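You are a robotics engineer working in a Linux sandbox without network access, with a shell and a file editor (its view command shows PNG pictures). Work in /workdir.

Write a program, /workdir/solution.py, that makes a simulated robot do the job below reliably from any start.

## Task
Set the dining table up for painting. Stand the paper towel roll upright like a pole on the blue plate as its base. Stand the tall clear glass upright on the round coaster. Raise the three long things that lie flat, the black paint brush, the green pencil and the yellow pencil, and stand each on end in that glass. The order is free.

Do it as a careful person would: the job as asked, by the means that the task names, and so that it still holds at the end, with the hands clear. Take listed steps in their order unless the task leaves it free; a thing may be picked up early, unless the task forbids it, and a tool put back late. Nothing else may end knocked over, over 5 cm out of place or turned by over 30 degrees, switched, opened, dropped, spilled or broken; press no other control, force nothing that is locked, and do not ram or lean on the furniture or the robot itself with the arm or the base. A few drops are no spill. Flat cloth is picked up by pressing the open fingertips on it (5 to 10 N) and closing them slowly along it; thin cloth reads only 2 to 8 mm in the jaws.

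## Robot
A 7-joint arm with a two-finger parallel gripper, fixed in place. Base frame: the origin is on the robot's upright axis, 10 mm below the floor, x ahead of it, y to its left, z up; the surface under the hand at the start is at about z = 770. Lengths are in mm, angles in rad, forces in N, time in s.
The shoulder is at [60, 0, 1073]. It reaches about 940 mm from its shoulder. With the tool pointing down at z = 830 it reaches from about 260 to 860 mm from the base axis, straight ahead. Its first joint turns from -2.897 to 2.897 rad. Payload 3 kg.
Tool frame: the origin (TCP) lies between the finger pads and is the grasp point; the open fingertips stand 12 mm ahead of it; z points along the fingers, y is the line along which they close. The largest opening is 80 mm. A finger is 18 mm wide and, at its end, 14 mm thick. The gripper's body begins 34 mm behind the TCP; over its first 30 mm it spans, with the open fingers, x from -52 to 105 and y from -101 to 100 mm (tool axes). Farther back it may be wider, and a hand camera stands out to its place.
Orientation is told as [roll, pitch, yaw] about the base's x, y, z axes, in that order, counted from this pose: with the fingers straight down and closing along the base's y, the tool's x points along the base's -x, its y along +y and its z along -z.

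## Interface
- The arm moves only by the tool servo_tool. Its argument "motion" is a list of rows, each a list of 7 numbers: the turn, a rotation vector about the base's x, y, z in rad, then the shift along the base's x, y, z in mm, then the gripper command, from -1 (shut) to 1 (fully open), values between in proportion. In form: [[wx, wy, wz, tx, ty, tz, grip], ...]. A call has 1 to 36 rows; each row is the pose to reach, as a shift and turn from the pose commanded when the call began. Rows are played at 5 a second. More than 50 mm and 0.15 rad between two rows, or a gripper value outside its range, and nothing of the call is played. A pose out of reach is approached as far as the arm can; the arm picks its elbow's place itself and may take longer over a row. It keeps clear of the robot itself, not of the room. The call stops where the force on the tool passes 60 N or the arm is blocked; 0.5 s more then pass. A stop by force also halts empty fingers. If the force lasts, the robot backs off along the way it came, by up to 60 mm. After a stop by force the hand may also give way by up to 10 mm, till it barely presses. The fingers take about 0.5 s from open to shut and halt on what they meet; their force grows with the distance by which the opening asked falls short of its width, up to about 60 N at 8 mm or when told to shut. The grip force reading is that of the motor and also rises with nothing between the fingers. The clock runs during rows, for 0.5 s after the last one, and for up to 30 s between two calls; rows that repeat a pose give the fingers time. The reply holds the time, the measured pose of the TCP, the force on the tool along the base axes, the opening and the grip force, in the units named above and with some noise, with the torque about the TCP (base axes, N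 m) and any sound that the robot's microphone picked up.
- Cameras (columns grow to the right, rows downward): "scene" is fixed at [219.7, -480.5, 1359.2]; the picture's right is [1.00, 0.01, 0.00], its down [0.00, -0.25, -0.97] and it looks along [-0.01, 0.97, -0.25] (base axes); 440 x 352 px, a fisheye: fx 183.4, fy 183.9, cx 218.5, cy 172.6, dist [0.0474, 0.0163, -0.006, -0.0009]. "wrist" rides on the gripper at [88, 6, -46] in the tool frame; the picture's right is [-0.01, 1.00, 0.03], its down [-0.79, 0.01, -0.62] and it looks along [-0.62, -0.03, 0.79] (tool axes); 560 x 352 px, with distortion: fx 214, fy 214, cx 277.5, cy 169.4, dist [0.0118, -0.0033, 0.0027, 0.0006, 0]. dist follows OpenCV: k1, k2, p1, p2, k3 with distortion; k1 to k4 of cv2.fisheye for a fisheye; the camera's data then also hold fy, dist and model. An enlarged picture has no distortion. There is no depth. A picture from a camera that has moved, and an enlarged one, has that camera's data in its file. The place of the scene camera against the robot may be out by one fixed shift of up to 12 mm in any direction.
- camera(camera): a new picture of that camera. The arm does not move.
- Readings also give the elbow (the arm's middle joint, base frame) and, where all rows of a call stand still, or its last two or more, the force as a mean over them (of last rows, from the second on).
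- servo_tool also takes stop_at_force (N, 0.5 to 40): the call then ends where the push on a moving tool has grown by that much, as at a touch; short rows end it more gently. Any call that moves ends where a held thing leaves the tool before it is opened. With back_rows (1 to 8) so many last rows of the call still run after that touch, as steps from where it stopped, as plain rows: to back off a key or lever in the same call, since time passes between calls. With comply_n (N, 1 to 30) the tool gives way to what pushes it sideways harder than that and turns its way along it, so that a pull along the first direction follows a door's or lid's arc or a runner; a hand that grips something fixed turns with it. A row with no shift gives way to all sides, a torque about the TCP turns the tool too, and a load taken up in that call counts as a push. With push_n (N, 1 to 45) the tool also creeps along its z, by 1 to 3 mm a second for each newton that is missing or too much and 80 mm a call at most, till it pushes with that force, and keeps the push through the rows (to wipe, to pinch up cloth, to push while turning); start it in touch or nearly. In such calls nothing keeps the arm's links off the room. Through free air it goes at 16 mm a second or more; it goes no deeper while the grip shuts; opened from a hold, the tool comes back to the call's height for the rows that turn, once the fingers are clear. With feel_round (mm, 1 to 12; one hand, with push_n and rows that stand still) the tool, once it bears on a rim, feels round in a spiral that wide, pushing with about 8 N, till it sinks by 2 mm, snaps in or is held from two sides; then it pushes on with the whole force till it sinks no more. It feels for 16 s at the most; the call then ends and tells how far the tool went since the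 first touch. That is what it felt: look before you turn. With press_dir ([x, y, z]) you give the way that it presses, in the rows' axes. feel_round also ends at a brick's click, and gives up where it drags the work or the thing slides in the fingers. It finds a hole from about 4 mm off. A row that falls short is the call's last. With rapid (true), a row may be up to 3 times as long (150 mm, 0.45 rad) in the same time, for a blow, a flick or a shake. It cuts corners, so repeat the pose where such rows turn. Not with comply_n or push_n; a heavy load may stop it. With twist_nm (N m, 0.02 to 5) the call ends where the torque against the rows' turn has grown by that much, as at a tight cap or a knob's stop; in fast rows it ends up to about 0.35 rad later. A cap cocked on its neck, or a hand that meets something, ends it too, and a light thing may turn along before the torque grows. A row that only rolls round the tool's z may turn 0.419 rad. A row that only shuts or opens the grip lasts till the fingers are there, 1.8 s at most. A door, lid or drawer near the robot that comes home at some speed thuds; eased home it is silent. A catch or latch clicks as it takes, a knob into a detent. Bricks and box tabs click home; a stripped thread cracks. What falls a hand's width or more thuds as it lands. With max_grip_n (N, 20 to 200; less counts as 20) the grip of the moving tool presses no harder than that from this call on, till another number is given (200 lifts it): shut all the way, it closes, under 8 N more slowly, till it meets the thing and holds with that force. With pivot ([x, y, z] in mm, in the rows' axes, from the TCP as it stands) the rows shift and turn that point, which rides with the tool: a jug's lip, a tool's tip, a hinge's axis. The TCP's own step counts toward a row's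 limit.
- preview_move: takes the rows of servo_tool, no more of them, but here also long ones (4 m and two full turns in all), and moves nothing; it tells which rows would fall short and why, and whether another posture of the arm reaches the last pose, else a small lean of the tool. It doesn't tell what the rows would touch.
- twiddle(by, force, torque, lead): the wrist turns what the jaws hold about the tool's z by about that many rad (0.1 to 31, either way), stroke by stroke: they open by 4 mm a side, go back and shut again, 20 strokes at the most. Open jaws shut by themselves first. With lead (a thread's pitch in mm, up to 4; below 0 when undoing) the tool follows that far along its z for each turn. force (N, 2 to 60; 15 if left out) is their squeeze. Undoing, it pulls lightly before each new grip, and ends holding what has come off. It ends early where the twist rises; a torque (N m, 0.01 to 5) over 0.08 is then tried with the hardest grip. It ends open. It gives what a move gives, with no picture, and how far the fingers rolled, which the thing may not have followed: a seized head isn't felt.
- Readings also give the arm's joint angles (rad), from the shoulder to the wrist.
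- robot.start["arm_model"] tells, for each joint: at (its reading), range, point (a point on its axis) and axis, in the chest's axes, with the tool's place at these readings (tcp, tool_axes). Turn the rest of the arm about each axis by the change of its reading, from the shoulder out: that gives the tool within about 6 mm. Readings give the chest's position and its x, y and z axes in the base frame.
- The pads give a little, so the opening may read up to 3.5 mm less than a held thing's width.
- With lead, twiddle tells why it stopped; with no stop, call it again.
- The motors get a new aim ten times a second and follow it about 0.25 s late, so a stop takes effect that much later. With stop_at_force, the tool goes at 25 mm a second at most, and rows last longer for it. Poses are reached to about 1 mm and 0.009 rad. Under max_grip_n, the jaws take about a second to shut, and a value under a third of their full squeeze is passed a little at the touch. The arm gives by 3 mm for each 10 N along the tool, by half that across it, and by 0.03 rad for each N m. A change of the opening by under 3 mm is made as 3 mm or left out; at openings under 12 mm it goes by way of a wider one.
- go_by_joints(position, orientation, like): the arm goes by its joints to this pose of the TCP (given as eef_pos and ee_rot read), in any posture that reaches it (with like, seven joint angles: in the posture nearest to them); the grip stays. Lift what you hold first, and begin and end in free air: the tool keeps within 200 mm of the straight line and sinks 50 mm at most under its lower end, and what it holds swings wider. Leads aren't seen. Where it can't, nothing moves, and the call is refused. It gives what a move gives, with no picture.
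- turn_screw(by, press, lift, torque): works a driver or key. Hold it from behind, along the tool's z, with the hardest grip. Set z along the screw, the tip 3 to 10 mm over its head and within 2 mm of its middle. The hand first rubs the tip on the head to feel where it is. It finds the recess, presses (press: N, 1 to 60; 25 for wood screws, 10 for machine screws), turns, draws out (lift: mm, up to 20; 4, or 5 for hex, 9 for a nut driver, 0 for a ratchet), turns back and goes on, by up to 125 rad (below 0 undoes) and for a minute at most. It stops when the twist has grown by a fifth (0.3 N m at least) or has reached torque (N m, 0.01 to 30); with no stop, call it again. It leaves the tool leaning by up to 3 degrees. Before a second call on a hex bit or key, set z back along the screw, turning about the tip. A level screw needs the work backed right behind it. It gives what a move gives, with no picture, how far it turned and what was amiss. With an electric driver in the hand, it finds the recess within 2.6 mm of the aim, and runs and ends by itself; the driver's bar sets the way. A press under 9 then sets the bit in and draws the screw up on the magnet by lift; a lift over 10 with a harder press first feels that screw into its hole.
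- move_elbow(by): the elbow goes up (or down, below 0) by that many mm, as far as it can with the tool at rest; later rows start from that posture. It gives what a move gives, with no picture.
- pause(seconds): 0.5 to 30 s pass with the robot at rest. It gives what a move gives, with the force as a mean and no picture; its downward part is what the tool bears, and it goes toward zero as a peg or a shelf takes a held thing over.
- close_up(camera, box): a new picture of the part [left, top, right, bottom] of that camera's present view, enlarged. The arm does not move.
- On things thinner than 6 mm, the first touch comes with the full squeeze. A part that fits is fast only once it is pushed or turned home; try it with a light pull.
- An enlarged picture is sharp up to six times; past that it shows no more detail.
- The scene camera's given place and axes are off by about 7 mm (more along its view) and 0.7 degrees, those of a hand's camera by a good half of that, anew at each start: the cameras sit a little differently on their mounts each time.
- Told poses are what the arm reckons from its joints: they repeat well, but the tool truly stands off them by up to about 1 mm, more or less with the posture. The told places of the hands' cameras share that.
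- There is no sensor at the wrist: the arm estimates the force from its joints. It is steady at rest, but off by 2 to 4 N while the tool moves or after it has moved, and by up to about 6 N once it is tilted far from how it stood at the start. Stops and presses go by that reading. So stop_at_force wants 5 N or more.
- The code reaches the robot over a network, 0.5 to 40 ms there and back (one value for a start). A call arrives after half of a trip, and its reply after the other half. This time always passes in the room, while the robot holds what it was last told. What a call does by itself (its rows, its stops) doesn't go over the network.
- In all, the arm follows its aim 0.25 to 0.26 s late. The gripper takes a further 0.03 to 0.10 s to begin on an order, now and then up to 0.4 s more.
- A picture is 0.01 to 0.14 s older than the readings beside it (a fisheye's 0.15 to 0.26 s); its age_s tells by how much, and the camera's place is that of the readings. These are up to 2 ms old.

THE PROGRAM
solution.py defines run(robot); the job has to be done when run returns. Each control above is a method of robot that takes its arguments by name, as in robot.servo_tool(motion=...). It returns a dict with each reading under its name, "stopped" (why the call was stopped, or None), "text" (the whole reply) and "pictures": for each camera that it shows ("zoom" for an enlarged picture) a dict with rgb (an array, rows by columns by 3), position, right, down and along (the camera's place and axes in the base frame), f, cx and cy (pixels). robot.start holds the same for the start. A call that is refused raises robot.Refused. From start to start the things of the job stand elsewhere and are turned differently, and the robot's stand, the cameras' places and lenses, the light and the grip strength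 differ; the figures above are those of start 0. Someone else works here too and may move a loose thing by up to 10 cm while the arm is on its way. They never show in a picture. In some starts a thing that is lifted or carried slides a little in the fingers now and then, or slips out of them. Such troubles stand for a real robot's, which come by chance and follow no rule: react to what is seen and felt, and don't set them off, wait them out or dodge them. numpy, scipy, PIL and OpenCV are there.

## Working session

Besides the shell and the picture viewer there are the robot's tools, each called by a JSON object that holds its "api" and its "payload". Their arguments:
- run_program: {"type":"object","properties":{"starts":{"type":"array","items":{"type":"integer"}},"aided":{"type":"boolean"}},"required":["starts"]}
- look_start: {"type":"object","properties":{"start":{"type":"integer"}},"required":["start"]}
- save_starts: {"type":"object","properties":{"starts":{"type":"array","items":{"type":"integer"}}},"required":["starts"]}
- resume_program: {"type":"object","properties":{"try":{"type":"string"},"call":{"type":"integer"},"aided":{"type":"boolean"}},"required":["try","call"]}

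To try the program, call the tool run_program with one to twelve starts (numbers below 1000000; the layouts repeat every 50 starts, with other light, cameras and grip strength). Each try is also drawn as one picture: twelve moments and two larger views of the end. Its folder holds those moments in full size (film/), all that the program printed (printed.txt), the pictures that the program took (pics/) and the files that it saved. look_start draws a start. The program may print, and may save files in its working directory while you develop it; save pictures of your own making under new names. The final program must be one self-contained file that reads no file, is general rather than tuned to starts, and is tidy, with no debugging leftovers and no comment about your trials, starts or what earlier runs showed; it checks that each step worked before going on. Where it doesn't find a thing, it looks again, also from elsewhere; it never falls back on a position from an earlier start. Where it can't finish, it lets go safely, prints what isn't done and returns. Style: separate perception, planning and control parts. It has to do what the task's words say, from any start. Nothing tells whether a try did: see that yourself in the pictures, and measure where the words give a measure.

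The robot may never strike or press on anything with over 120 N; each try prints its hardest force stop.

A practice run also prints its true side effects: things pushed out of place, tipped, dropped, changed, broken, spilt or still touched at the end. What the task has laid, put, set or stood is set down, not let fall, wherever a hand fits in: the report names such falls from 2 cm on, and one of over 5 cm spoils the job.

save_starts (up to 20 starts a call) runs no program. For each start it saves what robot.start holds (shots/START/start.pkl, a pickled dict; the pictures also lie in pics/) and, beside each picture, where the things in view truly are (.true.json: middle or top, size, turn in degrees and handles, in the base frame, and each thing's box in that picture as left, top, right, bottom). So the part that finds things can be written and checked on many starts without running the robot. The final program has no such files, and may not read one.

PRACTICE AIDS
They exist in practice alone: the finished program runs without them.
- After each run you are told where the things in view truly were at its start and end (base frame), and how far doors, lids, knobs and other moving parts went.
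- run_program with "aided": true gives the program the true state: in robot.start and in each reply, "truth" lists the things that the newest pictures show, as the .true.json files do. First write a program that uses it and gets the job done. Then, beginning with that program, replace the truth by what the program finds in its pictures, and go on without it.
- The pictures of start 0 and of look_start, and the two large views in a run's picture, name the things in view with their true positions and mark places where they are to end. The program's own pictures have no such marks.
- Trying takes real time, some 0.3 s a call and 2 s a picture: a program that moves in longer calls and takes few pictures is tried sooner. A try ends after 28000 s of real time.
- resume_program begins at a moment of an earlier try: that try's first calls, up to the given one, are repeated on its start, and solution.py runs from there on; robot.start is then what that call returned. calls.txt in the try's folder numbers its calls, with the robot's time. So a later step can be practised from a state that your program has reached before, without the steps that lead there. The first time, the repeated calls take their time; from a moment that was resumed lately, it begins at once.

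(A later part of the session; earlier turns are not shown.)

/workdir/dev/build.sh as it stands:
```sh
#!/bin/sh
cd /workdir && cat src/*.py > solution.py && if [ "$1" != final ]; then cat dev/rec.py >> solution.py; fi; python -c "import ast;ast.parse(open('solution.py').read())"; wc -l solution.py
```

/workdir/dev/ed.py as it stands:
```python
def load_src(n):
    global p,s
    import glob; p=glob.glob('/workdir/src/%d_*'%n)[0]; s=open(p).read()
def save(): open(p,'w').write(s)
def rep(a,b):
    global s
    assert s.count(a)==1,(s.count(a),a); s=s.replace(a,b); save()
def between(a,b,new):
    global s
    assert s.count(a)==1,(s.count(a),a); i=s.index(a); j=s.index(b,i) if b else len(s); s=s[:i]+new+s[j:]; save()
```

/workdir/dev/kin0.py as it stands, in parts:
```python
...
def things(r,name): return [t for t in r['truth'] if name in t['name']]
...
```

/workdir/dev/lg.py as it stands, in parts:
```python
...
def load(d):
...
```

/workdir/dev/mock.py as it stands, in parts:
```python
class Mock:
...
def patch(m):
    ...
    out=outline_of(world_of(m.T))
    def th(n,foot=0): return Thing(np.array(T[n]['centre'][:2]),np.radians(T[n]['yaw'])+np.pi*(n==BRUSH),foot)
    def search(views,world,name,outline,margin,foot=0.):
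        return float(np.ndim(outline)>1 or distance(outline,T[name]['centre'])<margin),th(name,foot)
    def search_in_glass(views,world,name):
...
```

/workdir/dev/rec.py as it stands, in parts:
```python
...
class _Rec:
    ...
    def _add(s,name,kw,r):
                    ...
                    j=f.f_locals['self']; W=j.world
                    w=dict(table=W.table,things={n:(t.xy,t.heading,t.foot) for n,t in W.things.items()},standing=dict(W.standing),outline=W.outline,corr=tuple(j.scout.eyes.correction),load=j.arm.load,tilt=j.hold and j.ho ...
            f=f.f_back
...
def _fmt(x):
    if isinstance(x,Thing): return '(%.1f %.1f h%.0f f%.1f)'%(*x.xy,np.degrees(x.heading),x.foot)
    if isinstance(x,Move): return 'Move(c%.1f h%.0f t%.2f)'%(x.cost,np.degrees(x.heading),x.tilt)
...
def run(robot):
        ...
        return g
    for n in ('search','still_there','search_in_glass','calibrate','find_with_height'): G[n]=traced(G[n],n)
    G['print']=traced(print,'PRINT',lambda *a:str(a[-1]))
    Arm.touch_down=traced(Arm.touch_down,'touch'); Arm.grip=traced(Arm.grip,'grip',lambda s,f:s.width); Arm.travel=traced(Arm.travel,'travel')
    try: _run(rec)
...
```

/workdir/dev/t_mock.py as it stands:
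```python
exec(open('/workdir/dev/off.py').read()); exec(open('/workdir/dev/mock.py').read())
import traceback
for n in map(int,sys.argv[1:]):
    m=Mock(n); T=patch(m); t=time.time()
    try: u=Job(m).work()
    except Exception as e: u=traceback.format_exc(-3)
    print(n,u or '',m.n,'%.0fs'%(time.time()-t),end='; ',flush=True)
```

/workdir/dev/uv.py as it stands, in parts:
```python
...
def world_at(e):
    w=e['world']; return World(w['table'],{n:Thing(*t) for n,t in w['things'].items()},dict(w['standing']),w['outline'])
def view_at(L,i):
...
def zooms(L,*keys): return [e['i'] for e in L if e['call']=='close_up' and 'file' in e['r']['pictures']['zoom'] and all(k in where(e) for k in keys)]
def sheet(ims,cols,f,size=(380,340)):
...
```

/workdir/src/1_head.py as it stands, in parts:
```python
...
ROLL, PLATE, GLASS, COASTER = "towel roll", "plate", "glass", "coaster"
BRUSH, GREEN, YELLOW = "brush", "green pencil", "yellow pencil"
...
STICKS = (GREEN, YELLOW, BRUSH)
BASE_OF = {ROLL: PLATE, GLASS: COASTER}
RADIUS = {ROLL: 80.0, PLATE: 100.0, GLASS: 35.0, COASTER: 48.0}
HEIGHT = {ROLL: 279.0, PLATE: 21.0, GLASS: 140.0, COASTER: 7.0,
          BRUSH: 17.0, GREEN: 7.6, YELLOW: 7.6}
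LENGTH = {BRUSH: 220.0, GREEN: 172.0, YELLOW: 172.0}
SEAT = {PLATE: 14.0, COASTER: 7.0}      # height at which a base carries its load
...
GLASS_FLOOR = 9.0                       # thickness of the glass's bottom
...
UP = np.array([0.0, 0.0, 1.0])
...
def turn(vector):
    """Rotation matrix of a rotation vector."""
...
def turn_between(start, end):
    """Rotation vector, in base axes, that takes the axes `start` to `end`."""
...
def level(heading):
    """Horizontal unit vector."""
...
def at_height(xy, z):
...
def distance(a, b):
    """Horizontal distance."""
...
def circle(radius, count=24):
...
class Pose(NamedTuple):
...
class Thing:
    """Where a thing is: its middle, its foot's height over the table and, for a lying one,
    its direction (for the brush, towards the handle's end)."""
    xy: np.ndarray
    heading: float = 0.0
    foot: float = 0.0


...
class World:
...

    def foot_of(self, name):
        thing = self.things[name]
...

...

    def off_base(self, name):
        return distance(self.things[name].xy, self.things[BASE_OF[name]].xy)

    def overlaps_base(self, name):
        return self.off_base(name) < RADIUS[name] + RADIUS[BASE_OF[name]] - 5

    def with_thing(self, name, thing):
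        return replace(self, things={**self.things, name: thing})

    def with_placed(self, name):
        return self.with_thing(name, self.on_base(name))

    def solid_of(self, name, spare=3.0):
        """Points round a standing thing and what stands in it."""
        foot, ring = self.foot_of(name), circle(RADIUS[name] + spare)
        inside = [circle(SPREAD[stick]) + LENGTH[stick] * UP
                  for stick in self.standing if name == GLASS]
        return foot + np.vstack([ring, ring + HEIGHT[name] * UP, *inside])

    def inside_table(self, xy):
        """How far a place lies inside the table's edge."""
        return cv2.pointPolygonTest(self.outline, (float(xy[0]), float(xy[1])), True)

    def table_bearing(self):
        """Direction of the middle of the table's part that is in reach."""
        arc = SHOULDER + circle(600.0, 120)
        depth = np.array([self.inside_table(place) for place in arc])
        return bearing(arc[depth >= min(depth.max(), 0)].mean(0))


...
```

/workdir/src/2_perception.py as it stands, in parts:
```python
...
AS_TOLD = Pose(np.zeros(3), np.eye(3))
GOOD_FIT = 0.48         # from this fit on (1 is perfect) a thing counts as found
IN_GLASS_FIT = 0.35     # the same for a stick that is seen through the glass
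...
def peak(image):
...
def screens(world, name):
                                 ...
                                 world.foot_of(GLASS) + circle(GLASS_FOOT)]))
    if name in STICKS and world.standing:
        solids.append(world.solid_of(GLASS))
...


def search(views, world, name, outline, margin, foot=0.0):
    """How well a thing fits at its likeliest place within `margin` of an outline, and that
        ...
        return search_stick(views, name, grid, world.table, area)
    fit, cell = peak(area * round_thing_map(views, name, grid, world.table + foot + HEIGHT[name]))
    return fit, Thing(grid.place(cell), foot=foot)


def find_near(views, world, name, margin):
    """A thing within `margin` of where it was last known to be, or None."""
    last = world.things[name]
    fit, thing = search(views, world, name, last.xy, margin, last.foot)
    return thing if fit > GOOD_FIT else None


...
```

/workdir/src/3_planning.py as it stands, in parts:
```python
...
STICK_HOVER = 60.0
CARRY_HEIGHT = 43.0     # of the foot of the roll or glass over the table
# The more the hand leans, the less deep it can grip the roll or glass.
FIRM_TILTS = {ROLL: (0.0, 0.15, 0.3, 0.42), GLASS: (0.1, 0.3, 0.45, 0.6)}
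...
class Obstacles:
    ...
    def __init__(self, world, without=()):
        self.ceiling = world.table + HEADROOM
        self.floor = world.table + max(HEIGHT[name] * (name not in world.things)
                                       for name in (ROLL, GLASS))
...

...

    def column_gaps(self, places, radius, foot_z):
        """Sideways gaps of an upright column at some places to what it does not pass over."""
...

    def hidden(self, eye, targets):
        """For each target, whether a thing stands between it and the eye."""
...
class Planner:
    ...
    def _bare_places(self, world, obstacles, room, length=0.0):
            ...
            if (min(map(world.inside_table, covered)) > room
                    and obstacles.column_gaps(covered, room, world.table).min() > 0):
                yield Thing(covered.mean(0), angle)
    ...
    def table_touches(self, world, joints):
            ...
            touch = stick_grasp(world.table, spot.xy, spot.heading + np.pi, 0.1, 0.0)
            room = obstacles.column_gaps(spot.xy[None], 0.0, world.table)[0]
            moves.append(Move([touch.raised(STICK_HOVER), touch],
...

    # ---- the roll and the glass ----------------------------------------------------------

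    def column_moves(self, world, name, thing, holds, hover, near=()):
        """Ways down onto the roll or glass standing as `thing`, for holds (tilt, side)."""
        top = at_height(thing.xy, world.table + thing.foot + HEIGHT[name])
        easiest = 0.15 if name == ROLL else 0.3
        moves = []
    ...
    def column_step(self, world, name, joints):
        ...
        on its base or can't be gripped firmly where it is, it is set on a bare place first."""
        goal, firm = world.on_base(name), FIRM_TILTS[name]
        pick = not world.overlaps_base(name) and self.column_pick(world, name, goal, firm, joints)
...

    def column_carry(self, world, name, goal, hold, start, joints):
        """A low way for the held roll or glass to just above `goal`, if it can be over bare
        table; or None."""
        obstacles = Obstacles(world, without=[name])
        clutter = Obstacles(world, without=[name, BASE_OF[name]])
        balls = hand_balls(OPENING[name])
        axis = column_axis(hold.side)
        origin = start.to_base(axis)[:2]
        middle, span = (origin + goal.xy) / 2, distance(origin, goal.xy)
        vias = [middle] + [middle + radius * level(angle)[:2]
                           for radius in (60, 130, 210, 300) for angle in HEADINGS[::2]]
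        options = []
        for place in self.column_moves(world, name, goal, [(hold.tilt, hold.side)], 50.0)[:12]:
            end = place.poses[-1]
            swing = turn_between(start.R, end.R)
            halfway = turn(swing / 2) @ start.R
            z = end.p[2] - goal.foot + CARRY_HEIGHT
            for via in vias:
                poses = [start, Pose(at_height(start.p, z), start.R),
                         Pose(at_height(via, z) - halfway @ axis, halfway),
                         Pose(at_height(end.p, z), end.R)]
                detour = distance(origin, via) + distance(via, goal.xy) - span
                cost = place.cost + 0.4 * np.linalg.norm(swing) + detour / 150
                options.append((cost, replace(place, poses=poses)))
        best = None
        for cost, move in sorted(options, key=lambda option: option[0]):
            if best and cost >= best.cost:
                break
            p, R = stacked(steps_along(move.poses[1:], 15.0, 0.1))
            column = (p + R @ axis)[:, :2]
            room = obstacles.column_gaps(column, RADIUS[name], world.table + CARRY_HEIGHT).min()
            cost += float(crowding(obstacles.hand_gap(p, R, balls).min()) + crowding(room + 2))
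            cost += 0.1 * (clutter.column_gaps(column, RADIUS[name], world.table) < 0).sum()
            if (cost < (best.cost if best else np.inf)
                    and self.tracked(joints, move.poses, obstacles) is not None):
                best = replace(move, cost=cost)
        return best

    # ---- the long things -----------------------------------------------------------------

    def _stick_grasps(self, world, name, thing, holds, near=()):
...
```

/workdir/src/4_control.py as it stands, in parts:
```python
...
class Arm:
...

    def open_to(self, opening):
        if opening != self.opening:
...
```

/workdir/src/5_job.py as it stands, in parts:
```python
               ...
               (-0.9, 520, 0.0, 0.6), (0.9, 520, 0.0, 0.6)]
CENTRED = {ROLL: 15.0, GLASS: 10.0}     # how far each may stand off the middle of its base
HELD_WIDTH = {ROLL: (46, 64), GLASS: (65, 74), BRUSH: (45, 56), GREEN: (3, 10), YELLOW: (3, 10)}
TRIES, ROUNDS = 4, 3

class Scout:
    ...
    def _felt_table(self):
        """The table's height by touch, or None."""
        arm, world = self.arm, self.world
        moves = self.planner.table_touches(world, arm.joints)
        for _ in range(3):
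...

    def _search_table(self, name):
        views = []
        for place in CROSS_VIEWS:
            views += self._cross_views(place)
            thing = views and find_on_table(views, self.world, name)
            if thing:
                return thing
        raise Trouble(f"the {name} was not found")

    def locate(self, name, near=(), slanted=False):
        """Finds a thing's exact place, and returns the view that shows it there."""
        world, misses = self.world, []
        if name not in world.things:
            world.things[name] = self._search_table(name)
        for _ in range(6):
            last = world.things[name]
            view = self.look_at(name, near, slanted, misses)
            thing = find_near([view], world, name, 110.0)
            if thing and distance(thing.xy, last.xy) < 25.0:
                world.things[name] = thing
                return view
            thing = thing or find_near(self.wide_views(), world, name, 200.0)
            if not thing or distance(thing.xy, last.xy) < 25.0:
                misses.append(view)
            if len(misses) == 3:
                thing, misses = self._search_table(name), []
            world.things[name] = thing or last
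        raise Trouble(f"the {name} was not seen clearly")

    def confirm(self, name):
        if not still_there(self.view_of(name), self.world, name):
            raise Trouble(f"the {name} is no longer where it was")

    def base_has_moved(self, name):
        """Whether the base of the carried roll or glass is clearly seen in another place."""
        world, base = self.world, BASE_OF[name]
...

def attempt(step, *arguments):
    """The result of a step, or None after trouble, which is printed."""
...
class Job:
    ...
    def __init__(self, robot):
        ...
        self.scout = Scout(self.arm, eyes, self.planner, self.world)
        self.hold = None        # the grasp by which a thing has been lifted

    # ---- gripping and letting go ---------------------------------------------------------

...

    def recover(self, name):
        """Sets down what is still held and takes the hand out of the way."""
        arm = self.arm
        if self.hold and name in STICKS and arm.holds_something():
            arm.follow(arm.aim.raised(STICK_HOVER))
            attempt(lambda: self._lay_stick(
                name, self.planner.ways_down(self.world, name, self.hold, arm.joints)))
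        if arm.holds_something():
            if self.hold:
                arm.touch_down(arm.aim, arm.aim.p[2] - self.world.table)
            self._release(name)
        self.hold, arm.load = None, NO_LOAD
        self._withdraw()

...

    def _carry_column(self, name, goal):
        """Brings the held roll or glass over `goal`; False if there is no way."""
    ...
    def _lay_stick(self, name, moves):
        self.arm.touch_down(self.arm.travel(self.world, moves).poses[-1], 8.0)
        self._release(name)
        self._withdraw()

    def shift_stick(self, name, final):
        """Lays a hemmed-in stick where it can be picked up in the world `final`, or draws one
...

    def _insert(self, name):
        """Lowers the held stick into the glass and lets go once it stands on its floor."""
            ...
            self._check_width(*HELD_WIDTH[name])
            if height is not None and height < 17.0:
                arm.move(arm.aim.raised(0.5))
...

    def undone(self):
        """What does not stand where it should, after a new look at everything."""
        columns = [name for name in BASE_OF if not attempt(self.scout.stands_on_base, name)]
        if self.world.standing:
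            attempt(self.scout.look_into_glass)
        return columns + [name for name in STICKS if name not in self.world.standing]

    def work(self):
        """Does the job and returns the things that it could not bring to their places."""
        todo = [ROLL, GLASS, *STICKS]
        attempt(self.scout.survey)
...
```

```bash
cd /workdir && export OMP_NUM_THREADS=1 OPENBLAS_NUM_THREADS=1 && cat > /tmp/e.py <<'E'
exec(open('/workdir/dev/ed.py').read())
load_src(1)
rep('''    """Where a thing is: its middle, its foot's height over the table and, for a lying one,
    its direction (for the brush, towards the handle's end)."""
    xy: np.ndarray
    heading: float = 0.0
    foot: float = 0.0
''','''    """Where a thing is: its middle and, for a lying one, its direction (for the brush, towards
    the handle's end)."""
    xy: np.ndarray
    heading: float = 0.0
''')
between('    def foot_of(self, name):','    def solid_of(','''    def off_base(self, name):
        """How far a thing is from the middle of its base, if it has one and both are known."""
        if not {name, BASE_OF.get(name)} <= set(self.things):
            return np.inf
        return distance(self.things[name].xy, self.things[BASE_OF[name]].xy)

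    def overlaps_base(self, name):
        return name in BASE_OF and self.off_base(name) < RADIUS[name] + RADIUS[BASE_OF[name]] - 8

    def foot_of(self, name):
        seat = SEAT[BASE_OF[name]] if self.overlaps_base(name) else 0.0
        return at_height(self.things[name].xy, self.table + seat)

    def top_of(self, name):
        return self.foot_of(name) + HEIGHT[name] * UP

    def with_thing(self, name, thing):
        return replace(self, things={**self.things, name: thing})

    def with_placed(self, name):
        """This world with the roll or the glass on its base."""
        return self.with_thing(name, self.things[BASE_OF[name]])

    def with_upright(self, name):
        """This world with a stick standing in the middle of the glass."""
        ends = np.outer([GLASS_FLOOR, GLASS_FLOOR + LENGTH[name]], UP)
        return replace(self, standing={**self.standing, name: ends})

''')
load_src(2)
rep('GOOD_FIT = 0.48 ','GOOD_FIT = 0.5  ')
rep('    if name in STICKS and world.standing:','    if name in STICKS and GLASS in world.things:')
rep('def search(views, world, name, outline, margin, foot=0.0):','def search(views, world, name, outline, margin):')
rep('''    fit, cell = peak(area * round_thing_map(views, name, grid, world.table + foot + HEIGHT[name]))
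    return fit, Thing(grid.place(cell), foot=foot)
''','''    foot = world.foot_of(name)[2] if name in world.things else world.table
    fit, cell = peak(area * round_thing_map(views, name, grid, foot + HEIGHT[name]))
    return fit, Thing(grid.place(cell))
''')
rep('''    last = world.things[name]
    fit, thing = search(views, world, name, last.xy, margin, last.foot)
''','''    fit, thing = search(views, world, name, world.things[name].xy, margin)
''')
load_src(3)
rep('''CARRY_HEIGHT = 43.0     # of the foot of the roll or glass over the table
''','''CLEARANCE = 15.0        # under the carried roll or glass: a drop from there doesn't topple it
LOW = 30.0              # they are carried over lower things and round taller ones
''')
rep('''        self.ceiling = world.table + HEADROOM
''','''        self.table, self.ceiling = world.table, world.table + HEADROOM
''')
between('    def column_gaps(self','    def hidden(','''    def _sideways(self, places, radius):
        """Gaps of an upright column at some places to all the others, and their heights."""
        x, y, other, top = self.columns.T
        return np.hypot(places[:, :1] - x, places[:, 1:] - y) - other - radius, top - self.table

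    def column_gap(self, places, radius, taller_than=0.0):
        gaps, heights = self._sideways(places, radius)
        return gaps[:, heights > taller_than].min()

    def hurdles(self, places, radius):
        """How much a carried column has to rise at some places to get over the low things."""
        gaps, heights = self._sideways(places, radius)
        slopes = heights + 3.0 - 1.5 * np.maximum(gaps - 15.0, 0.0)
        return slopes.max(1, where=heights < LOW, initial=0.0)

''')
rep('obstacles.column_gaps(covered, room, world.table).min() > 0','obstacles.column_gap(covered, room) > 0')
rep('obstacles.column_gaps(spot.xy[None], 0.0, world.table)[0]','obstacles.column_gap(spot.xy[None], 0.0)')
rep('        top = at_height(thing.xy, world.table + thing.foot + HEIGHT[name])\n','        top = world.with_thing(name, thing).top_of(name)\n')
rep('goal, firm = world.on_base(name), FIRM_TILTS[name]','goal, firm = world.things[BASE_OF[name]], FIRM_TILTS[name]')
between('    def column_carry(','    # ---- the long things','''    def column_carry(self, world, name, goal, hold, start, joints):
        """A low way for the held roll or glass, if it can be over bare table, from just lifted
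        to set down at `goal`; or None."""
        obstacles = Obstacles(world, without=[name])
        clutter = Obstacles(world, without=[name, BASE_OF[name]])
        balls, axis, radius = hand_balls(OPENING[name]), column_axis(hold.side), RADIUS[name]
        seat = world.with_thing(name, goal).foot_of(name)[2] - world.table
        best = None
        for route in self._routes(world, name, goal, hold, start):
            if best and route.cost >= best.cost:
                break
            end = route.poses[-1]
            p, R = stacked([start, *steps_along(route.poses, 15.0, 0.1)])
            column = (p + R @ axis)[:, :2]
            p[:, 2] = end.p[2] - seat + CLEARANCE + obstacles.hurdles(column, radius)
            cost = float(route.cost + 0.01 * clutter.hurdles(column, radius).sum()
                         + crowding(obstacles.hand_gap(p, R, balls).min())
                         + crowding(obstacles.column_gap(column, radius, LOW) + 2))
            poses = list(map(Pose, p, R))
            if (cost < (best.cost if best else np.inf)
                    and self.tracked(joints, [start, *poses[::2]], obstacles) is not None):
                best = replace(route, poses=[*poses, end], cost=cost)
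        return best

    def _routes(self, world, name, goal, hold, start):
        """Two straight legs that take the held roll or glass to `goal`, the cheapest first."""
        axis = column_axis(hold.side)
        origin = start.to_base(axis)
        middle = (origin + at_height(goal.xy, origin[2])) / 2
        vias = middle + np.vstack([circle(0, 1), *(circle(r, 12) for r in (60, 130, 210, 300))])
        routes = []
        for place in self.column_moves(world, name, goal, [(hold.tilt, hold.side)], 50.0)[:12]:
            end = place.poses[-1]
            swing = turn_between(start.R, end.R)
            halfway = turn(swing / 2) @ start.R
            for via in vias:
                detour = distance(origin, via) + distance(via, goal.xy) - distance(origin, goal.xy)
                routes.append(Move([start, Pose(via - halfway @ axis, halfway), end],
                                   place.cost + 0.4 * np.linalg.norm(swing) + detour / 150))
        return sorted(routes, key=lambda route: route.cost)

''')
load_src(4)
rep('''    def open_to(self, opening):''','''    def carry(self, poses):
        """Takes a held thing slowly through the poses.  Where that meets resistance, it feels
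        whether the thing has slid down and bears on something."""
        for _ in range(8):
            if self._play(steps_along([self.aim, *poses], 30.0, 0.12), stop_at_force=6.0):
                return
            here = self.aim
            self.move(here.raised(6.0))
            if self.width < 2.5 or self.feel(here.raised(-4.0)):
                break
            passed = np.argmin([distance(pose.p, here.p) for pose in poses])
            poses = poses[passed + 1:] or poses[-1:]
        raise Trouble("it slid in the fingers or met something")

    def open_to(self, opening):''')
load_src(5)
rep('CENTRED = {ROLL: 15.0, GLASS: 10.0} ','CENTRED = {ROLL: 20.0, GLASS: 12.0} ')
rep('TRIES, ROUNDS = 4, 3','TRIES, ROUNDS = 6, 3')
between('    def _search_table(self','    def confirm(self','''    def _search_table(self, name):
        """Looks the whole table over for a thing; True if it was found."""
        world, views = self.world, []
        world.things.pop(name, None)
        for place in CROSS_VIEWS:
            views += self._cross_views(place)
            thing = views and find_on_table(views, world, name)
            if thing:
                world.things[name] = thing
                world.standing.pop(name, None)
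                return True
        return False

    def locate(self, name, near=(), slanted=False):
        """Finds a thing's exact place."""
        world, misses = self.world, []
        for _ in range(7):
            if name not in world.things or len(misses) == 3:
                misses = []
                if not self._search_table(name):
                    break
            last = world.things[name]
            view = self.look_at(name, near, slanted, misses)
            thing = find_near([view], world, name, 110.0)
            if thing and distance(thing.xy, last.xy) < 25.0:
                world.things[name] = thing
                return
            thing = thing or find_near(self.wide_views(), world, name, 200.0) or last
            if distance(thing.xy, last.xy) < 25.0:
                misses.append(view)
            world.things[name] = thing
        world.things.pop(name, None)
        raise Trouble(f"the {name} was not found")

''')
between('    def base_has_moved(','def attempt(','''    def confirm_base(self, name):
        """Makes sure that the base of the carried roll or glass isn't seen in another place."""
        base = BASE_OF[name]
        thing = find_near([self.view_of(base, 110.0)], self.world, base, 130.0)
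        if thing and distance(thing.xy, self.world.things[base].xy) > 9.0:
            self.world.things[base] = thing
            raise Trouble(f"the {base} is no longer where it was")

    # ---- judging the result --------------------------------------------------------------

    def stands_on_base(self, name):
        """Looks at the roll or the glass and at its base."""
        self.locate(BASE_OF[name], slanted=self.world.overlaps_base(name))
        self.locate(name)
        return self.world.off_base(name) < CENTRED[name]

    def seen_in_glass(self, names):
        """Looks into the glass from several sides for some sticks and returns those that it
        saw there.  Notes how the sticks in it stand."""
        world, views, seen = self.world, [], set()
        while GLASS in world.things and len(views) < 4 and not seen >= set(names):
            views.append(self.look_at(GLASS, slanted=True, unlike=views))
            for name in {*names, *world.standing} if len(views) > 1 else ():
                fit, ends = search_in_glass(views[-2:], world, name)
                if fit > IN_GLASS_FIT:
                    world.standing[name] = ends
                    seen.add(name)
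        return seen & set(names)

    def stands_in_glass(self, name):
        """A stick that was felt to bear on the glass's floor may be hidden by the others, so it
        counts unless it turns up on the table.  One that was lost has to be seen."""
        was_put_in = name in self.world.standing
        if was_put_in and self.seen_in_glass([name]):
            return True
        if name in self.world.things or self._search_table(name):
            return False
        if was_put_in or self.seen_in_glass([name]):
            return True
        raise Trouble(f"the {name} was not found")


''')
rep('''        self.hold = None        # the grasp by which a thing has been lifted
''','''        self.hold = None        # the grasp by which a thing has been lifted
        self.leeway = {ROLL: 5.0, GLASS: 8.0}       # how early each may touch its base
''')
between('    def recover(self','    # ---- the roll and the glass','''    def recover(self, name):
        """Sets what is still held on the bare table and takes the hand out of the way."""
        arm = self.arm
        if self.hold and arm.holds_something():
            attempt(self._lay_aside if name in STICKS else self._carry_aside, name)
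        if arm.holds_something():
            if self.hold:
                arm.touch_down(arm.aim, arm.aim.p[2] - self.world.table)
            self._release(name)
        self.hold, arm.load = None, NO_LOAD
        self._withdraw()

''')
between('    def _carry_column(','    # ---- the long things','''    def _carry_column(self, name, goals, higher=0.0):
        """Brings the held roll or glass over the first of the goals to which there is a way, and
        returns the pose in which it should bear there."""
        arm, world = self.arm, self.world
        carries = (self.planner.column_carry(world, name, goal, self.hold, arm.aim, arm.joints)
                   for goal in goals)
        carry = next(filter(None, carries), None)
        if not carry:
            raise Trouble("there is no way to carry it")
        lifted, *way = (pose.raised(higher) for pose in carry.poses[:-1])
        try:
            arm.move(lifted, speed=50.0)
            self._check_width(*HELD_WIDTH[name])
            arm.carry(way)
            self._check_width(*HELD_WIDTH[name])
        finally:
            world.things[name] = Thing(arm.pose.to_base(column_axis(self.hold.side))[:2])
        return carry.poses[-1]

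    def _carry_aside(self, name):
        """Brings the roll or glass, which may hang lower than planned, over the bare table."""
        world, here = self.world, self.world.things[name].xy
        if Obstacles(world, without=[name]).column_gap(here[None], RADIUS[name]) < 3.0:
            self._carry_column(name, self.planner.free_spots(world, name, here)[:12], CLEARANCE)
        else:
            self.arm.move(self.arm.aim.raised(5.0))

    def move_column(self, name):
        """Takes the roll or the glass onto its base, or else to a better place."""
        world = self.world
        step = self.planner.column_step(world, name, self.arm.joints)
        if not step or (name == GLASS and world.standing):
            raise Trouble("no grasp brings it onto its base")
        pick, goal = step
        self._take_column(name, pick)
        end = self._carry_column(name, [goal])
        onto_base = world.overlaps_base(name)
        if onto_base:
            self.scout.confirm_base(name)
        height = self.arm.touch_down(end, 10.0)
        self._check_width(*HELD_WIDTH[name])
        if height is None or (onto_base and not -4.0 < height < self.leeway[name]):
            self.leeway[name] += 3.0
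            raise Trouble("it does not bear where it should")
        self._release(name)
        self._withdraw()

''')
rep('''    def shift_stick(self, name, final):''','''    def _lay_aside(self, name):
        self.arm.follow(self.arm.aim.raised(STICK_HOVER))
        self._lay_stick(name, self.planner.ways_down(self.world, name, self.hold, self.arm.joints))

    def shift_stick(self, name, final):''')
rep('''        self.arm.touch_down(self.arm.travel(self.world, moves).poses[-1], 8.0)
        self._release(name)
        self._withdraw()
''','''        move = self.arm.travel(self.world, moves)
        self.arm.touch_down(move.poses[-1], 8.0)
        self._release(name)
        middle = move.poses[-1].p + move.back * level(move.heading)
        self.world.things[name] = Thing(middle[:2], move.heading)
        self._withdraw()
''')
between('''        arm, world = self.arm, self.world
        shift = self''','    def _insert(','''        shift = self.planner.stick_shift(self.world, final, name, self.arm.joints)
        if shift:
            self._take_stick(name, shift[0])
            self._lay_stick(name, shift[1:])
        else:
            self._rake(name)
        self.scout.locate(name)

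    def _rake(self, name):
        arm, world = self.arm, self.world
        rake = self.planner.rake(world, name, arm.joints)
        if not rake:
            raise Trouble("it is out of the hand's reach")
        _, down, drawn = arm.travel(world, [rake]).poses
        self._fingers_to_table(down)
        arm.feel(arm.aim.raised(1.0), arm.aim.shifted(drawn.p - down.p + UP), force=12.0)
        middle = arm.pose.p - 20.0 * level(rake.heading)
        world.things[name] = replace(world.things[name], xy=middle[:2])
        self._withdraw()

    def make_room(self, name):
        """Moves a stick away from where the roll or the glass would hem it in."""
        def final():
            return self.world.with_placed(ROLL).with_placed(GLASS).with_upright(GREEN)

        def stays_free():
            return self.planner.stick_pick(final(), name, self.arm.joints)

        if name not in self.world.things or not stays_free():
            self.scout.locate(name)
            if not stays_free():
                self.shift_stick(name, final())

''')
rep('if height is not None and height < 17.0:','if height is not None and -6.0 < height < 17.0:')
between('    def undone(self):','    def work(self)','''    def undone(self):
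        """What does not stand where it should, after a new look at everything."""
        scout, put_in = self.scout, list(self.world.standing)
        done = {name for name in BASE_OF if attempt(scout.stands_on_base, name)}
        done |= attempt(scout.seen_in_glass, put_in) or set()
        done |= {name for name in put_in
                 if name not in done and attempt(scout.stands_in_glass, name)}
        return [name for name in (ROLL, GLASS, *STICKS) if name not in done]

''')
E
python /tmp/e.py && grep -n "foot\b" src/*.py | grep -v "foot_of" ; grep -n "CARRY_HEIGHT\|on_base(\|column_gaps\|look_into" src/*.py
sed -i "s/(t.xy,t.heading,t.foot)/(t.xy,t.heading)/; s/ h%.0f f%.1f)'%(\*x.xy,np.degrees(x.heading),x.foot)/ h%.0f)'%(*x.xy,np.degrees(x.heading))/; s/,'find_with_height'//" dev/rec.py
sed -i "s/Arm.travel=traced(Arm.travel,'travel')/Arm.travel=traced(Arm.travel,'travel'); Arm.carry=traced(Arm.carry,'carried')/" dev/rec.py
sed -i "s/Thing(\*t)/Thing(*t[:2])/" dev/uv.py
sed -i "s/ h0 f/ h0)/; s/s\/ h0)\/ f\//s\/ h0)\/)\//" dev/d.sh; cat dev/d.sh
sed -i "s/def th(n,foot=0)/def th(n)/; s/+np.pi\*(n==BRUSH),foot)/+np.pi*(n==BRUSH))/; s/margin,foot=0.)/margin)/; s/th(name,foot)/th(name)/" dev/mock.py
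(python dev/t_mock.py $(seq 0 2 48) > /tmp/m0 2>&1 &  python dev/t_mock.py $(seq 1 2 49) > /tmp/m1 2>&1; wait); cat /tmp/m0 /tmp/m1 | uniq -c | cut -c1-600
```

```text
src/1_head.py:147:    standing: dict = field(default_factory=dict)   # ends of the sticks, from the glass's foot
src/1_head.py:183:        return foot + np.vstack([ring, ring + HEIGHT[name] * UP, *inside])
src/2_perception.py:433:    fit, cell = peak(area * round_thing_map(views, name, grid, foot + HEIGHT[name]))
src/2_perception.py:474:    """How well a stick fits standing in the glass, and its ends from the glass's foot."""
src/2_perception.py:483:    points = foot + lows[:, None] + coloured[:, None] * ways[:, None]
src/5_job.py:149:    def stands_on_base(self, name):
#!/bin/bash
# d.sh RUN from to [exclude-regex]
awk -v a=$2 -v b=$3 '$1>=a && $1<=b' /workdir/runs/$1/dbg.txt | grep -v "travel.*look_at\|travel.*_views_from\|^[0-9]* calib\|confirm True\|_take_column None\|${4:-XXXX}" | sed 's/search //; s/towel //g; s/<find_near//; s/<find_on_table/:T/; s/ h0)/)/; s/ f0.0//; s/<_carefully.*//; s/<<dictcomp>//; s/search_in_glass/IN/; s/ pencil//g; s/<look_into_glass//; s/, /,/g' | tr '\n' ';'; echo
      1 0  133 9s; 2  118 9s; 4  122 7s; 6  133 8s; 8  123 9s; 10  136 8s; 12  132 8s; 14  122 7s; 16  117 6s; 18  123 7s; 20  120 6s; green pencil: it is out of the hand's reach
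      5 green pencil: it is out of the hand's reach
      1 22 ['green pencil'] 291 25s; 24  122 6s; 26  133 9s; 28  128 7s; 30  116 7s; 32  122 7s; 34  122 7s; 36 ['green pencil'] 281 20s; MOCK short [-0.34  1.02  0.1   0.67  0.68  1.89 -2.02]
      1 38  122 7s; 40  126 8s; 42  121 8s; 44  121 14s; 46  120 8s; 48  120 8s; 1  121 8s; 3  121 7s; 5  147 10s; 7  117 8s; 9  122 8s; 11  124 8s; 13  117 6s; 15  119 7s; 17  114 6s; 19  122 7s; 21  125 7s; 23  121 6s; 25  122 7s; 27  123 5s; 29  149 9s; 31  120 7s; 33  123 6s; 35  117 6s; 37  125 7s; 39  125 6s; 41  122 7s; 43  117 7s; 45  124 8s; 47  112 8s; 49  138 9s; 
```

```bash
cd /workdir && dev/build.sh
```

```text
1954 solution.py
```

{"api": "run_program", "payload": {"starts": [400,422,436,401]}}

```text
start 400: the program ran to its end; ended at 327 s after 203 calls; force stops 0; side effects: none; picture: runs/021_start400/film.png
truly, at the start (base frame, mm): paper towel roll middle [930.0, -127.0, 909.0], turned -68.0 degrees; waffle plate middle [463.0, -316.0, 782.0], turned 75.0 degrees; water glass middle [827.0, 341.0, 840.0], turned -133.0 degrees; coaster middle [672.0, -10.0, 773.0], turned -169.0 degrees; paint brush middle [405.0, -22.0, 778.0], turned -22.0 degrees; pencil middle [536.0, 393.0, 774.0], turned -68.0 degrees; pencil middle [413.0, 271.0, 774.0], turned 69.0 degrees
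truly, at the end (base frame, mm): paper towel roll middle [463.0, -316.0, 924.0], turned -119.0 degrees; waffle plate middle [463.0, -316.0, 782.0], turned 75.0 degrees; water glass middle [673.0, -9.0, 847.0], turned 152.0 degrees; coaster middle [672.0, -10.0, 773.0], turned -169.0 degrees; paint brush middle [672.0, -16.0, 896.0], turned 89.0 degrees
The table is set up for painting.

start 422: the program ran to its end; ended at 542 s after 399 calls; force stops 0; side effects: none; picture: runs/021_start422/film.png
truly, at the start (base frame, mm): paper towel roll middle [860.0, 296.0, 892.0], turned 21.0 degrees; waffle plate middle [620.0, -186.0, 765.0], turned -74.0 degrees; water glass middle [669.0, 338.0, 823.0], turned -3.0 degrees; coaster middle [632.0, 122.0, 756.0], turned -123.0 degrees; paint brush middle [459.0, -218.0, 761.0], turned -103.0 degrees; pencil middle [723.0, 483.0, 757.0], turned 141.0 degrees; pencil middle [471.0, 211.0, 757.0], turned -81.0 degrees
truly, at the end (base frame, mm): paper towel roll middle [620.0, -186.0, 906.0], turned -59.0 degrees; waffle plate middle [621.0, -185.0, 765.0], turned -75.0 degrees; water glass middle [633.0, 122.0, 830.0], turned -4.0 degrees; coaster middle [632.0, 122.0, 756.0], turned -123.0 degrees; paint brush middle [638.0, 117.0, 878.0], turned -46.0 degrees; pencil middle [652.0, 121.0, 853.0], turned -6.0 degrees; pencil middle [606.0, 124.0, 855.0], turned 6.0 degrees
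green pencil: the green pencil is no longer where it was
green pencil: it is out of the hand's reach
green pencil: it is out of the hand's reach
green pencil: it is out of the hand's reach
green pencil: it is out of the hand's reach
green pencil: it is out of the hand's reach
green pencil: it is out of the hand's reach
green pencil: the green pencil was not found
green pencil: it is out of the hand's reach
green pencil: it is out of the hand's reach
green pencil: it is out of the hand's reach
green pencil: it is out of the hand's reach
green pencil: it is out of the hand's reach
Not in place: green pencil

start 436: the program ran to its end; ended at 341 s after 211 calls; force stops 0; side effects: none; picture: runs/021_start436/film.png
truly, at the start (base frame, mm): paper towel roll middle [918.0, 54.0, 891.0], turned -106.0 degrees; waffle plate middle [798.0, -293.0, 764.0], turned -10.0 degrees; water glass middle [781.0, 344.0, 822.0], turned 124.0 degrees; coaster middle [684.0, 4.0, 755.0], turned 59.0 degrees; paint brush middle [581.0, -174.0, 760.0], turned -27.0 degrees; pencil middle [724.0, 501.0, 756.0], turned 135.0 degrees; pencil middle [548.0, 280.0, 756.0], turned 139.0 degrees
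truly, at the end (base frame, mm): paper towel roll middle [799.0, -298.0, 904.0], turned -103.0 degrees; waffle plate middle [799.0, -297.0, 764.0], turned -11.0 degrees; water glass middle [686.0, 5.0, 829.0], turned 80.0 degrees; coaster middle [684.0, 4.0, 755.0], turned 59.0 degrees; paint brush middle [691.0, 6.0, 878.0], turned 45.0 degrees; pencil middle [693.0, 29.0, 854.0], turned 54.0 degrees; pencil middle [678.0, -4.0, 848.0], turned 102.0 degrees
The table is set up for painting.

start 401: the program ran to its end; ended at 432 s after 290 calls; force stops 0; side effects: none; picture: runs/021_start401/film.png
truly, at the start (base frame, mm): paper towel roll middle [793.0, -125.0, 893.0], turned -97.0 degrees; waffle plate middle [777.0, -346.0, 766.0], turned -79.0 degrees; water glass middle [783.0, 8.0, 824.0], turned -53.0 degrees; coaster middle [596.0, -65.0, 757.0], turned -162.0 degrees; paint brush middle [418.0, -259.0, 762.0], turned 116.0 degrees; pencil middle [757.0, 209.0, 757.0], turned -151.0 degrees; pencil middle [491.0, 182.0, 757.0], turned 3.0 degrees
truly, at the end (base frame, mm): paper towel roll middle [776.0, -346.0, 906.0], turned -107.0 degrees; waffle plate middle [776.0, -346.0, 766.0], turned -79.0 degrees; water glass middle [595.0, -64.0, 831.0], turned -53.0 degrees; coaster middle [596.0, -65.0, 757.0], turned -162.0 degrees; paint brush middle [596.0, -62.0, 879.0], turned 68.0 degrees; pencil middle [595.0, -39.0, 855.0], turned 94.0 degrees; pencil middle [588.0, -51.0, 852.0], turned 178.0 degrees
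towel roll: it slid in the fingers or met something
green pencil: the arm was stopped: stopped in row 4: the held thing left the tool; the commanded pose is now the measured one
The table is set up for painting.
```

```bash
cd /workdir; tail -qn1 runs/021*/dbg.txt; sed -i 's/<look_into_glass/<seen_in_glass/' dev/d.sh; dev/d.sh 021_start422 44 260; echo; dev/d.sh 021_start436 44 130
```

```text
real 505 s, cpu 29 s
real 671 s, cpu 46 s
real 795 s, cpu 61 s
real 538 s, cpu 26 s
46 roll 0.85 (860.3 295.2);46 glass:T 0.81 (668.8 336.3);48 glass 0.88 (668.6 336.9);48 plate:T 0.78 (620.3 -187.1);48 coaster:T 0.77 (632.0 121.1);48 green:T 0.89 (722.3 480.9 h141);48 yellow:T 0.92 (471.3 208.4 h99);48 brush:T 0.74 (458.7 -219.8 h77);49 travel <_felt_table Move(c-2.2 h0 t0.00);50 touch <_felt_table 0.28;54 plate 0.87 (620.3 -186.6);56 roll 0.81 (860.6 295.2);58 travel <_approach Move(c2.6 h330 t0.42);59 roll 0.89 (859.8 295.7);61 grip <_take_column 55.90;63 carried <_carry_column None;64 plate 0.00 (618.3 -195.6);65 touch <move_column 2.12;71 plate 0.88 (620.9 -185.3);73 roll 0.89 (615.9 -190.9);75 coaster 0.87 (632.3 122.1);77 glass 0.92 (668.4 337.2);78 travel <_approach Move(c1.1 h270 t0.30);79 glass 0.92 (668.8 337.2);81 glass 0.69 (668.8 335.7);82 grip <_take_column 70.80;84 carried <_carry_column None;85 coaster 0.79 (631.9 121.8);86 touch <move_column 0.25;91 coaster 0.81 (631.7 121.8);93 glass 0.90 (632.4 122.3);95 green 0.89 (723.1 481.9 h141);97 travel <_approach Move(c2.5 h321 t0.50);98 still_there green<confirm False;98 PRINT green: the green is no longer where it was;103 green 0.88 (671.8 466.1 h144);105 green 0.89 (672.0 466.0 h144);107 travel <_approach Move(c1.5 h324 t0.50);109 touch <_fingers_to_table 0.77;111 grip <_take_stick 5.70;114 glass 0.94 (632.6 122.4);116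 travel <_insert Move(c0.8 h300 t0.50);118 touch <_insert 0.93;128 IN green 0.60 [[-7,13,9],[39,-8,173]];130 yellow 0.57 (472.6 209.9 h99);132 travel <_approach Move(c1.8 h279 t0.70);134 touch <_fingers_to_table 0.44;136 grip <_take_stick 6.30;141 glass 0.91 (632.6 122.0);143 travel <_insert Move(c1.1 h315 t0.70);145 touch <_insert -0.66;155 IN yellow 0.71 [[-8,0,9],[-36,5,179]];155 IN green 0.47 [[0,15,9],[38,-4,176]];158 brush 0.78 (458.9 -219.2 h77);161 travel <_approach Move(c3.7 h77 t0.70);163 touch <_fingers_to_table 0.64;165 grip <_take_stick 50.30;171 glass 0.89 (632.5 122.3);173 travel <_insert Move(c3.0 h315 t0.70);177 touch <_insert 16.79;187 IN yellow 0.46 [[-4,22,9],[-36,-1,176]];187 IN brush 0.75 [[-4,7,9],[36,-5,225]];187 IN green 0.15 [[-11,19,9],[25,7,177]];189 plate 0.86 (621.9 -187.3);191 roll 0.88 (615.7 -191.0);193 coaster 0.82 (631.8 121.4);195 glass 0.58 (633.5 121.7);199 IN yellow 0.70 [[-4,22,9],[-25,-31,171]];199 IN green 0.31 [[11,19,9],[-3,-41,170]];199 IN brush 0.86 [[4,7,9],[6,-19,227]];201 IN yellow 0.63 [[-4,22,9],[-13,-38,170]];201 IN green 0.31 [[11,19,9],[-3,-41,170]];201 IN brush 0.75 [[13,7,9],[24,-14,228]];203 IN yellow 0.62 [[-22,0,9],[0,25,178]];203 IN green 0.28 [[-15,0,9],[-31,-15,180]];203 IN brush 0.75 [[-4,7,9],[-14,-33,225]];208 IN yellow 0.53 [[17,14,9],[14,-36,174]];208 IN brush 0.74 [[-4,7,9],[36,-5,225]];208 IN green 0.15 [[-11,19,9],[28,1,176]];210 IN yellow 0.59 [[-8,-13,9],[-8,-33,180]];210 IN brush 0.85 [[-21,8,9],[21,-19,223]];210 IN green 0.14 [[-11,19,9],[25,7,177]];212 IN yellow 0.85 [[-22,0,9],[-31,5,181]];212 IN brush 0.81 [[4,-7,9],[-3,-29,228]];212 IN green 0.15 [[-11,-19,9],[25,-7,177]];217 green:T 0.36 (960.0 -44.6 h165);222 green:T 0.49 (704.8 -157.7 h107);227 green:T 0.51 (702.0 -155.2 h108);229 green 0.51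 (657.3 -105.7 h159);231 green 0.50 (704.7 -152.7 h102);233 green 0.51 (643.8 -100.8 h162);235 green 0.49 (692.9 -134.2 h121);239 green 0.49 (694.3 -135.8 h121);241 green 0.52 (625.2 -98.8 h176);241 PRINT green: it is out of the hand's reach;245 green 0.50 (699.5 -144.8 h120);248 green 0.51 (629.0 -97.8 h172);250 green 0.48 (623.7 -100.3 h-0);254 green 0.47 (606.9 -101.6 h12);256 green 0.50 (675.0 -115.5 h147);260 green 0.48 (690.8 -125.3 h148);

47 roll 0.90 (919.2 52.9);47 glass:T 0.52 (784.4 344.2);49 glass 0.90 (781.7 342.8);49 plate:T 0.79 (799.5 -295.4);49 coaster:T 0.75 (685.8 2.6);49 green:T 0.86 (727.3 501.3 h135);49 yellow:T 0.91 (549.2 280.3 h139);49 brush:T 0.70 (583.3 -176.3 h153);51 travel <_felt_table Move(c-2.3 h0 t0.00);54 touch <_felt_table 4.12;58 green 0.91 (725.2 500.4 h135);59 travel <_rake Move(c3.1 h45 t0.50);60 touch <_fingers_to_table 1.16;67 green 0.91 (653.5 430.6 h134);70 plate 0.91 (798.0 -294.3);73 roll 0.89 (917.8 53.6);75 travel <_approach Move(c2.1 h330 t0.42);76 roll 0.89 (916.7 53.8);78 grip <_take_column 54.10;80 carried <_carry_column None;81 plate 0.00 (847.1 -281.3);82 touch <move_column 0.50;89 plate 0.89 (799.6 -299.0);91 roll 0.91 (797.2 -298.5);93 coaster 0.81 (684.8 3.1);95 glass 0.88 (781.4 343.2);96 travel <_approach Move(c1.6 h330 t0.30);97 glass 0.92 (780.6 343.2);99 glass 0.69 (780.9 343.3);100 grip <_take_column 70.20;102 carried <_carry_column None;103 coaster 0.77 (684.1 2.9);104 touch <move_column -0.07;109 coaster 0.80 (684.3 2.3);111 glass 0.92 (685.7 5.3);113 green 0.90 (653.2 430.7 h134);115 travel <_approach Move(c1.4 h314 t0.30);117 touch <_fingers_to_table 1.18;119 grip <_take_stick 6.20;122 glass 0.89 (684.2 3.7);125 travel <_insert Move(c0.9 h255 t0.30);127 touch <_insert -0.42;
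```

View /workdir/runs/021_start422/film.png

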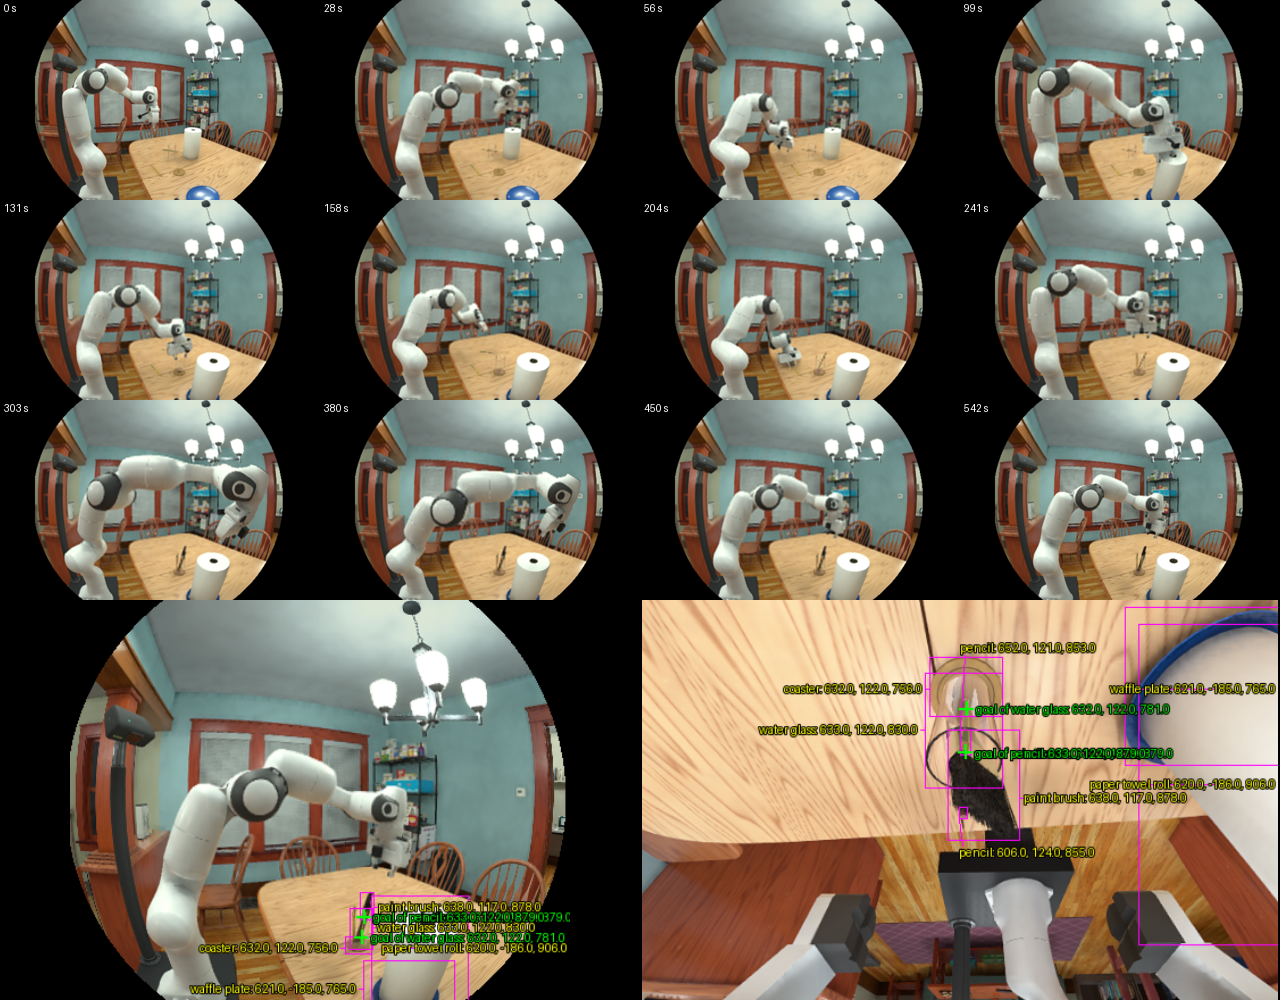

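```bash
cd /workdir && export OMP_NUM_THREADS=1 OPENBLAS_NUM_THREADS=1 && cat > dev/ends.py <<'E'
exec(open('/workdir/dev/uv.py').read())
ims=[]
for d in sorted(glob.glob('runs/%s_*'%sys.argv[1])):
    L=load(d); z=zooms(L,'seen_in_glass')[-2:]+zooms(L,'look_at:pla')[-1:]
    ims+=[(view_at(L,i).bgr,'%s:%d'%(d.split('start')[1],i)) for i in z]
for a in sys.argv[2:]:
    d,i=a.split(':'); ims.append((view_at(load('runs/'+d),int(i)).bgr,a))
sheet(ims,6,'/tmp/s.png',(256,160))
E
python dev/ends.py 021 021_start422:229; dev/d.sh 021_start401 56 100; python dev/show.py runs/021_start401 62 82
```

```text
57 plate 0.87 (774.7 -345.9);59 roll 0.87 (792.5 -124.5);62 travel <_approach Move(c2.3 h270 t0.15);63 roll 0.92 (792.4 -123.5);65 grip <_take_column 53.00;69 PRINT roll: it slid in the fingers or met something;72 carried <_carry_column None;74 touch <recover -27.60;81 plate 0.87 (774.9 -346.3);83 roll 0.86 (762.9 -148.2);86 travel <_approach Move(c1.5 h270 t0.15);87 roll 0.89 (763.3 -146.8);91 grip <_take_column 52.30;93 carried <_carry_column None;94 plate 0.92 (777.1 -344.8);95 touch <move_column 0.57;
62 tow/_approach:tow/travel/_swing_to t82.0 [ 745. -125. 1084.] F [0.  2.3 1.4] w 76.1 
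63 proach:tow/confirm:tow/view_of:tow 075_zoom.png
64 w/_take_column:tow/touch_down/feel t85.8 [ 744. -124. 1019.] F [-0.2  2.   1.8] w 76.1 
65 e_column:tow/_take_column:tow/grip t87.2 [ 744. -124. 1019.] F [0.9 2.2 4.1] w 53.0 
66 :tow/_carry_column:tow/move/follow t88.3 [ 744. -125. 1033.] F [-1.8  1.  -6.3] w 52.8 
67 column:tow/_carry_column:tow/carry t94.0 [ 735. -232. 1062.] F [-0.7  0.6  1.2] w 63.4 row 9: the force on t
68 carry_column:tow/carry/move/follow t95.2 [ 735. -231. 1066.] F [ 0.5  1.8 -4.8] w 51.4 
69 n:tow/_carry_column:tow/carry/feel t96.7 [ 735. -231. 1062.] F [-1.1  1.2  0.5] w 51.4 row 4: the force on t
70 recover:tow/holds_something t98.2 [ 735. -231. 1062.] F [-1.1  1.1  0.5] w 51.4 
71 :tow/_carry_column:tow/move/follow t99.3 [ 735. -232. 1076.] F [-1.   3.2 -4.3] w 51.4 
72 _aside:tow/_carry_column:tow/carry t103.7 [ 718. -143. 1066.] F [-1.7 -0.2 -4.7] w 51.4 
73 recover:tow/holds_something t105.2 [ 717. -144. 1066.] F [-1.6 -0.3 -4.7] w 51.4 
74 recover:tow/touch_down/feel t108.3 [ 718. -144. 1038.] F [-3.   4.1 -1.6] w 51.4 row 13: the force on 
75 recover:tow/_release:tow/open_to t109.4 [ 718. -143. 1039.] F [-4.5  2.6  0. ] w 58.3 
76 recover:tow/_release:tow/open_to t110.5 [ 718. -143. 1038.] F [-2.5  2.1 -1. ] w 65.3 
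77 recover:tow/_withdraw/follow t112.1 [ 717. -143. 1098.] F [ 0.3  1.5 -0.5] w 65.3 
78 recover:tow/_withdraw/open_to t113.2 [ 717. -143. 1098.] F [ 0.6  1.5 -0.4] w 79.9 
79 e:pla/look_at:pla/travel/_swing_to t118.5 [ 660. -357. 1186.] F [-1.4  2.6  1.2] w 79.9 
80 e:pla/look_at:pla/travel/_swing_to t119.7 [ 695. -377. 1007.] F [-3.4  1.8  2.4] w 79.9 
81 locate:pla/look_at:pla/view_of:pla 099_zoom.png
82 e:tow/look_at:tow/travel/_swing_to t121.9 [ 724. -196. 1147.] F [-0.9  2.4 -0.1] w 79.9 
```

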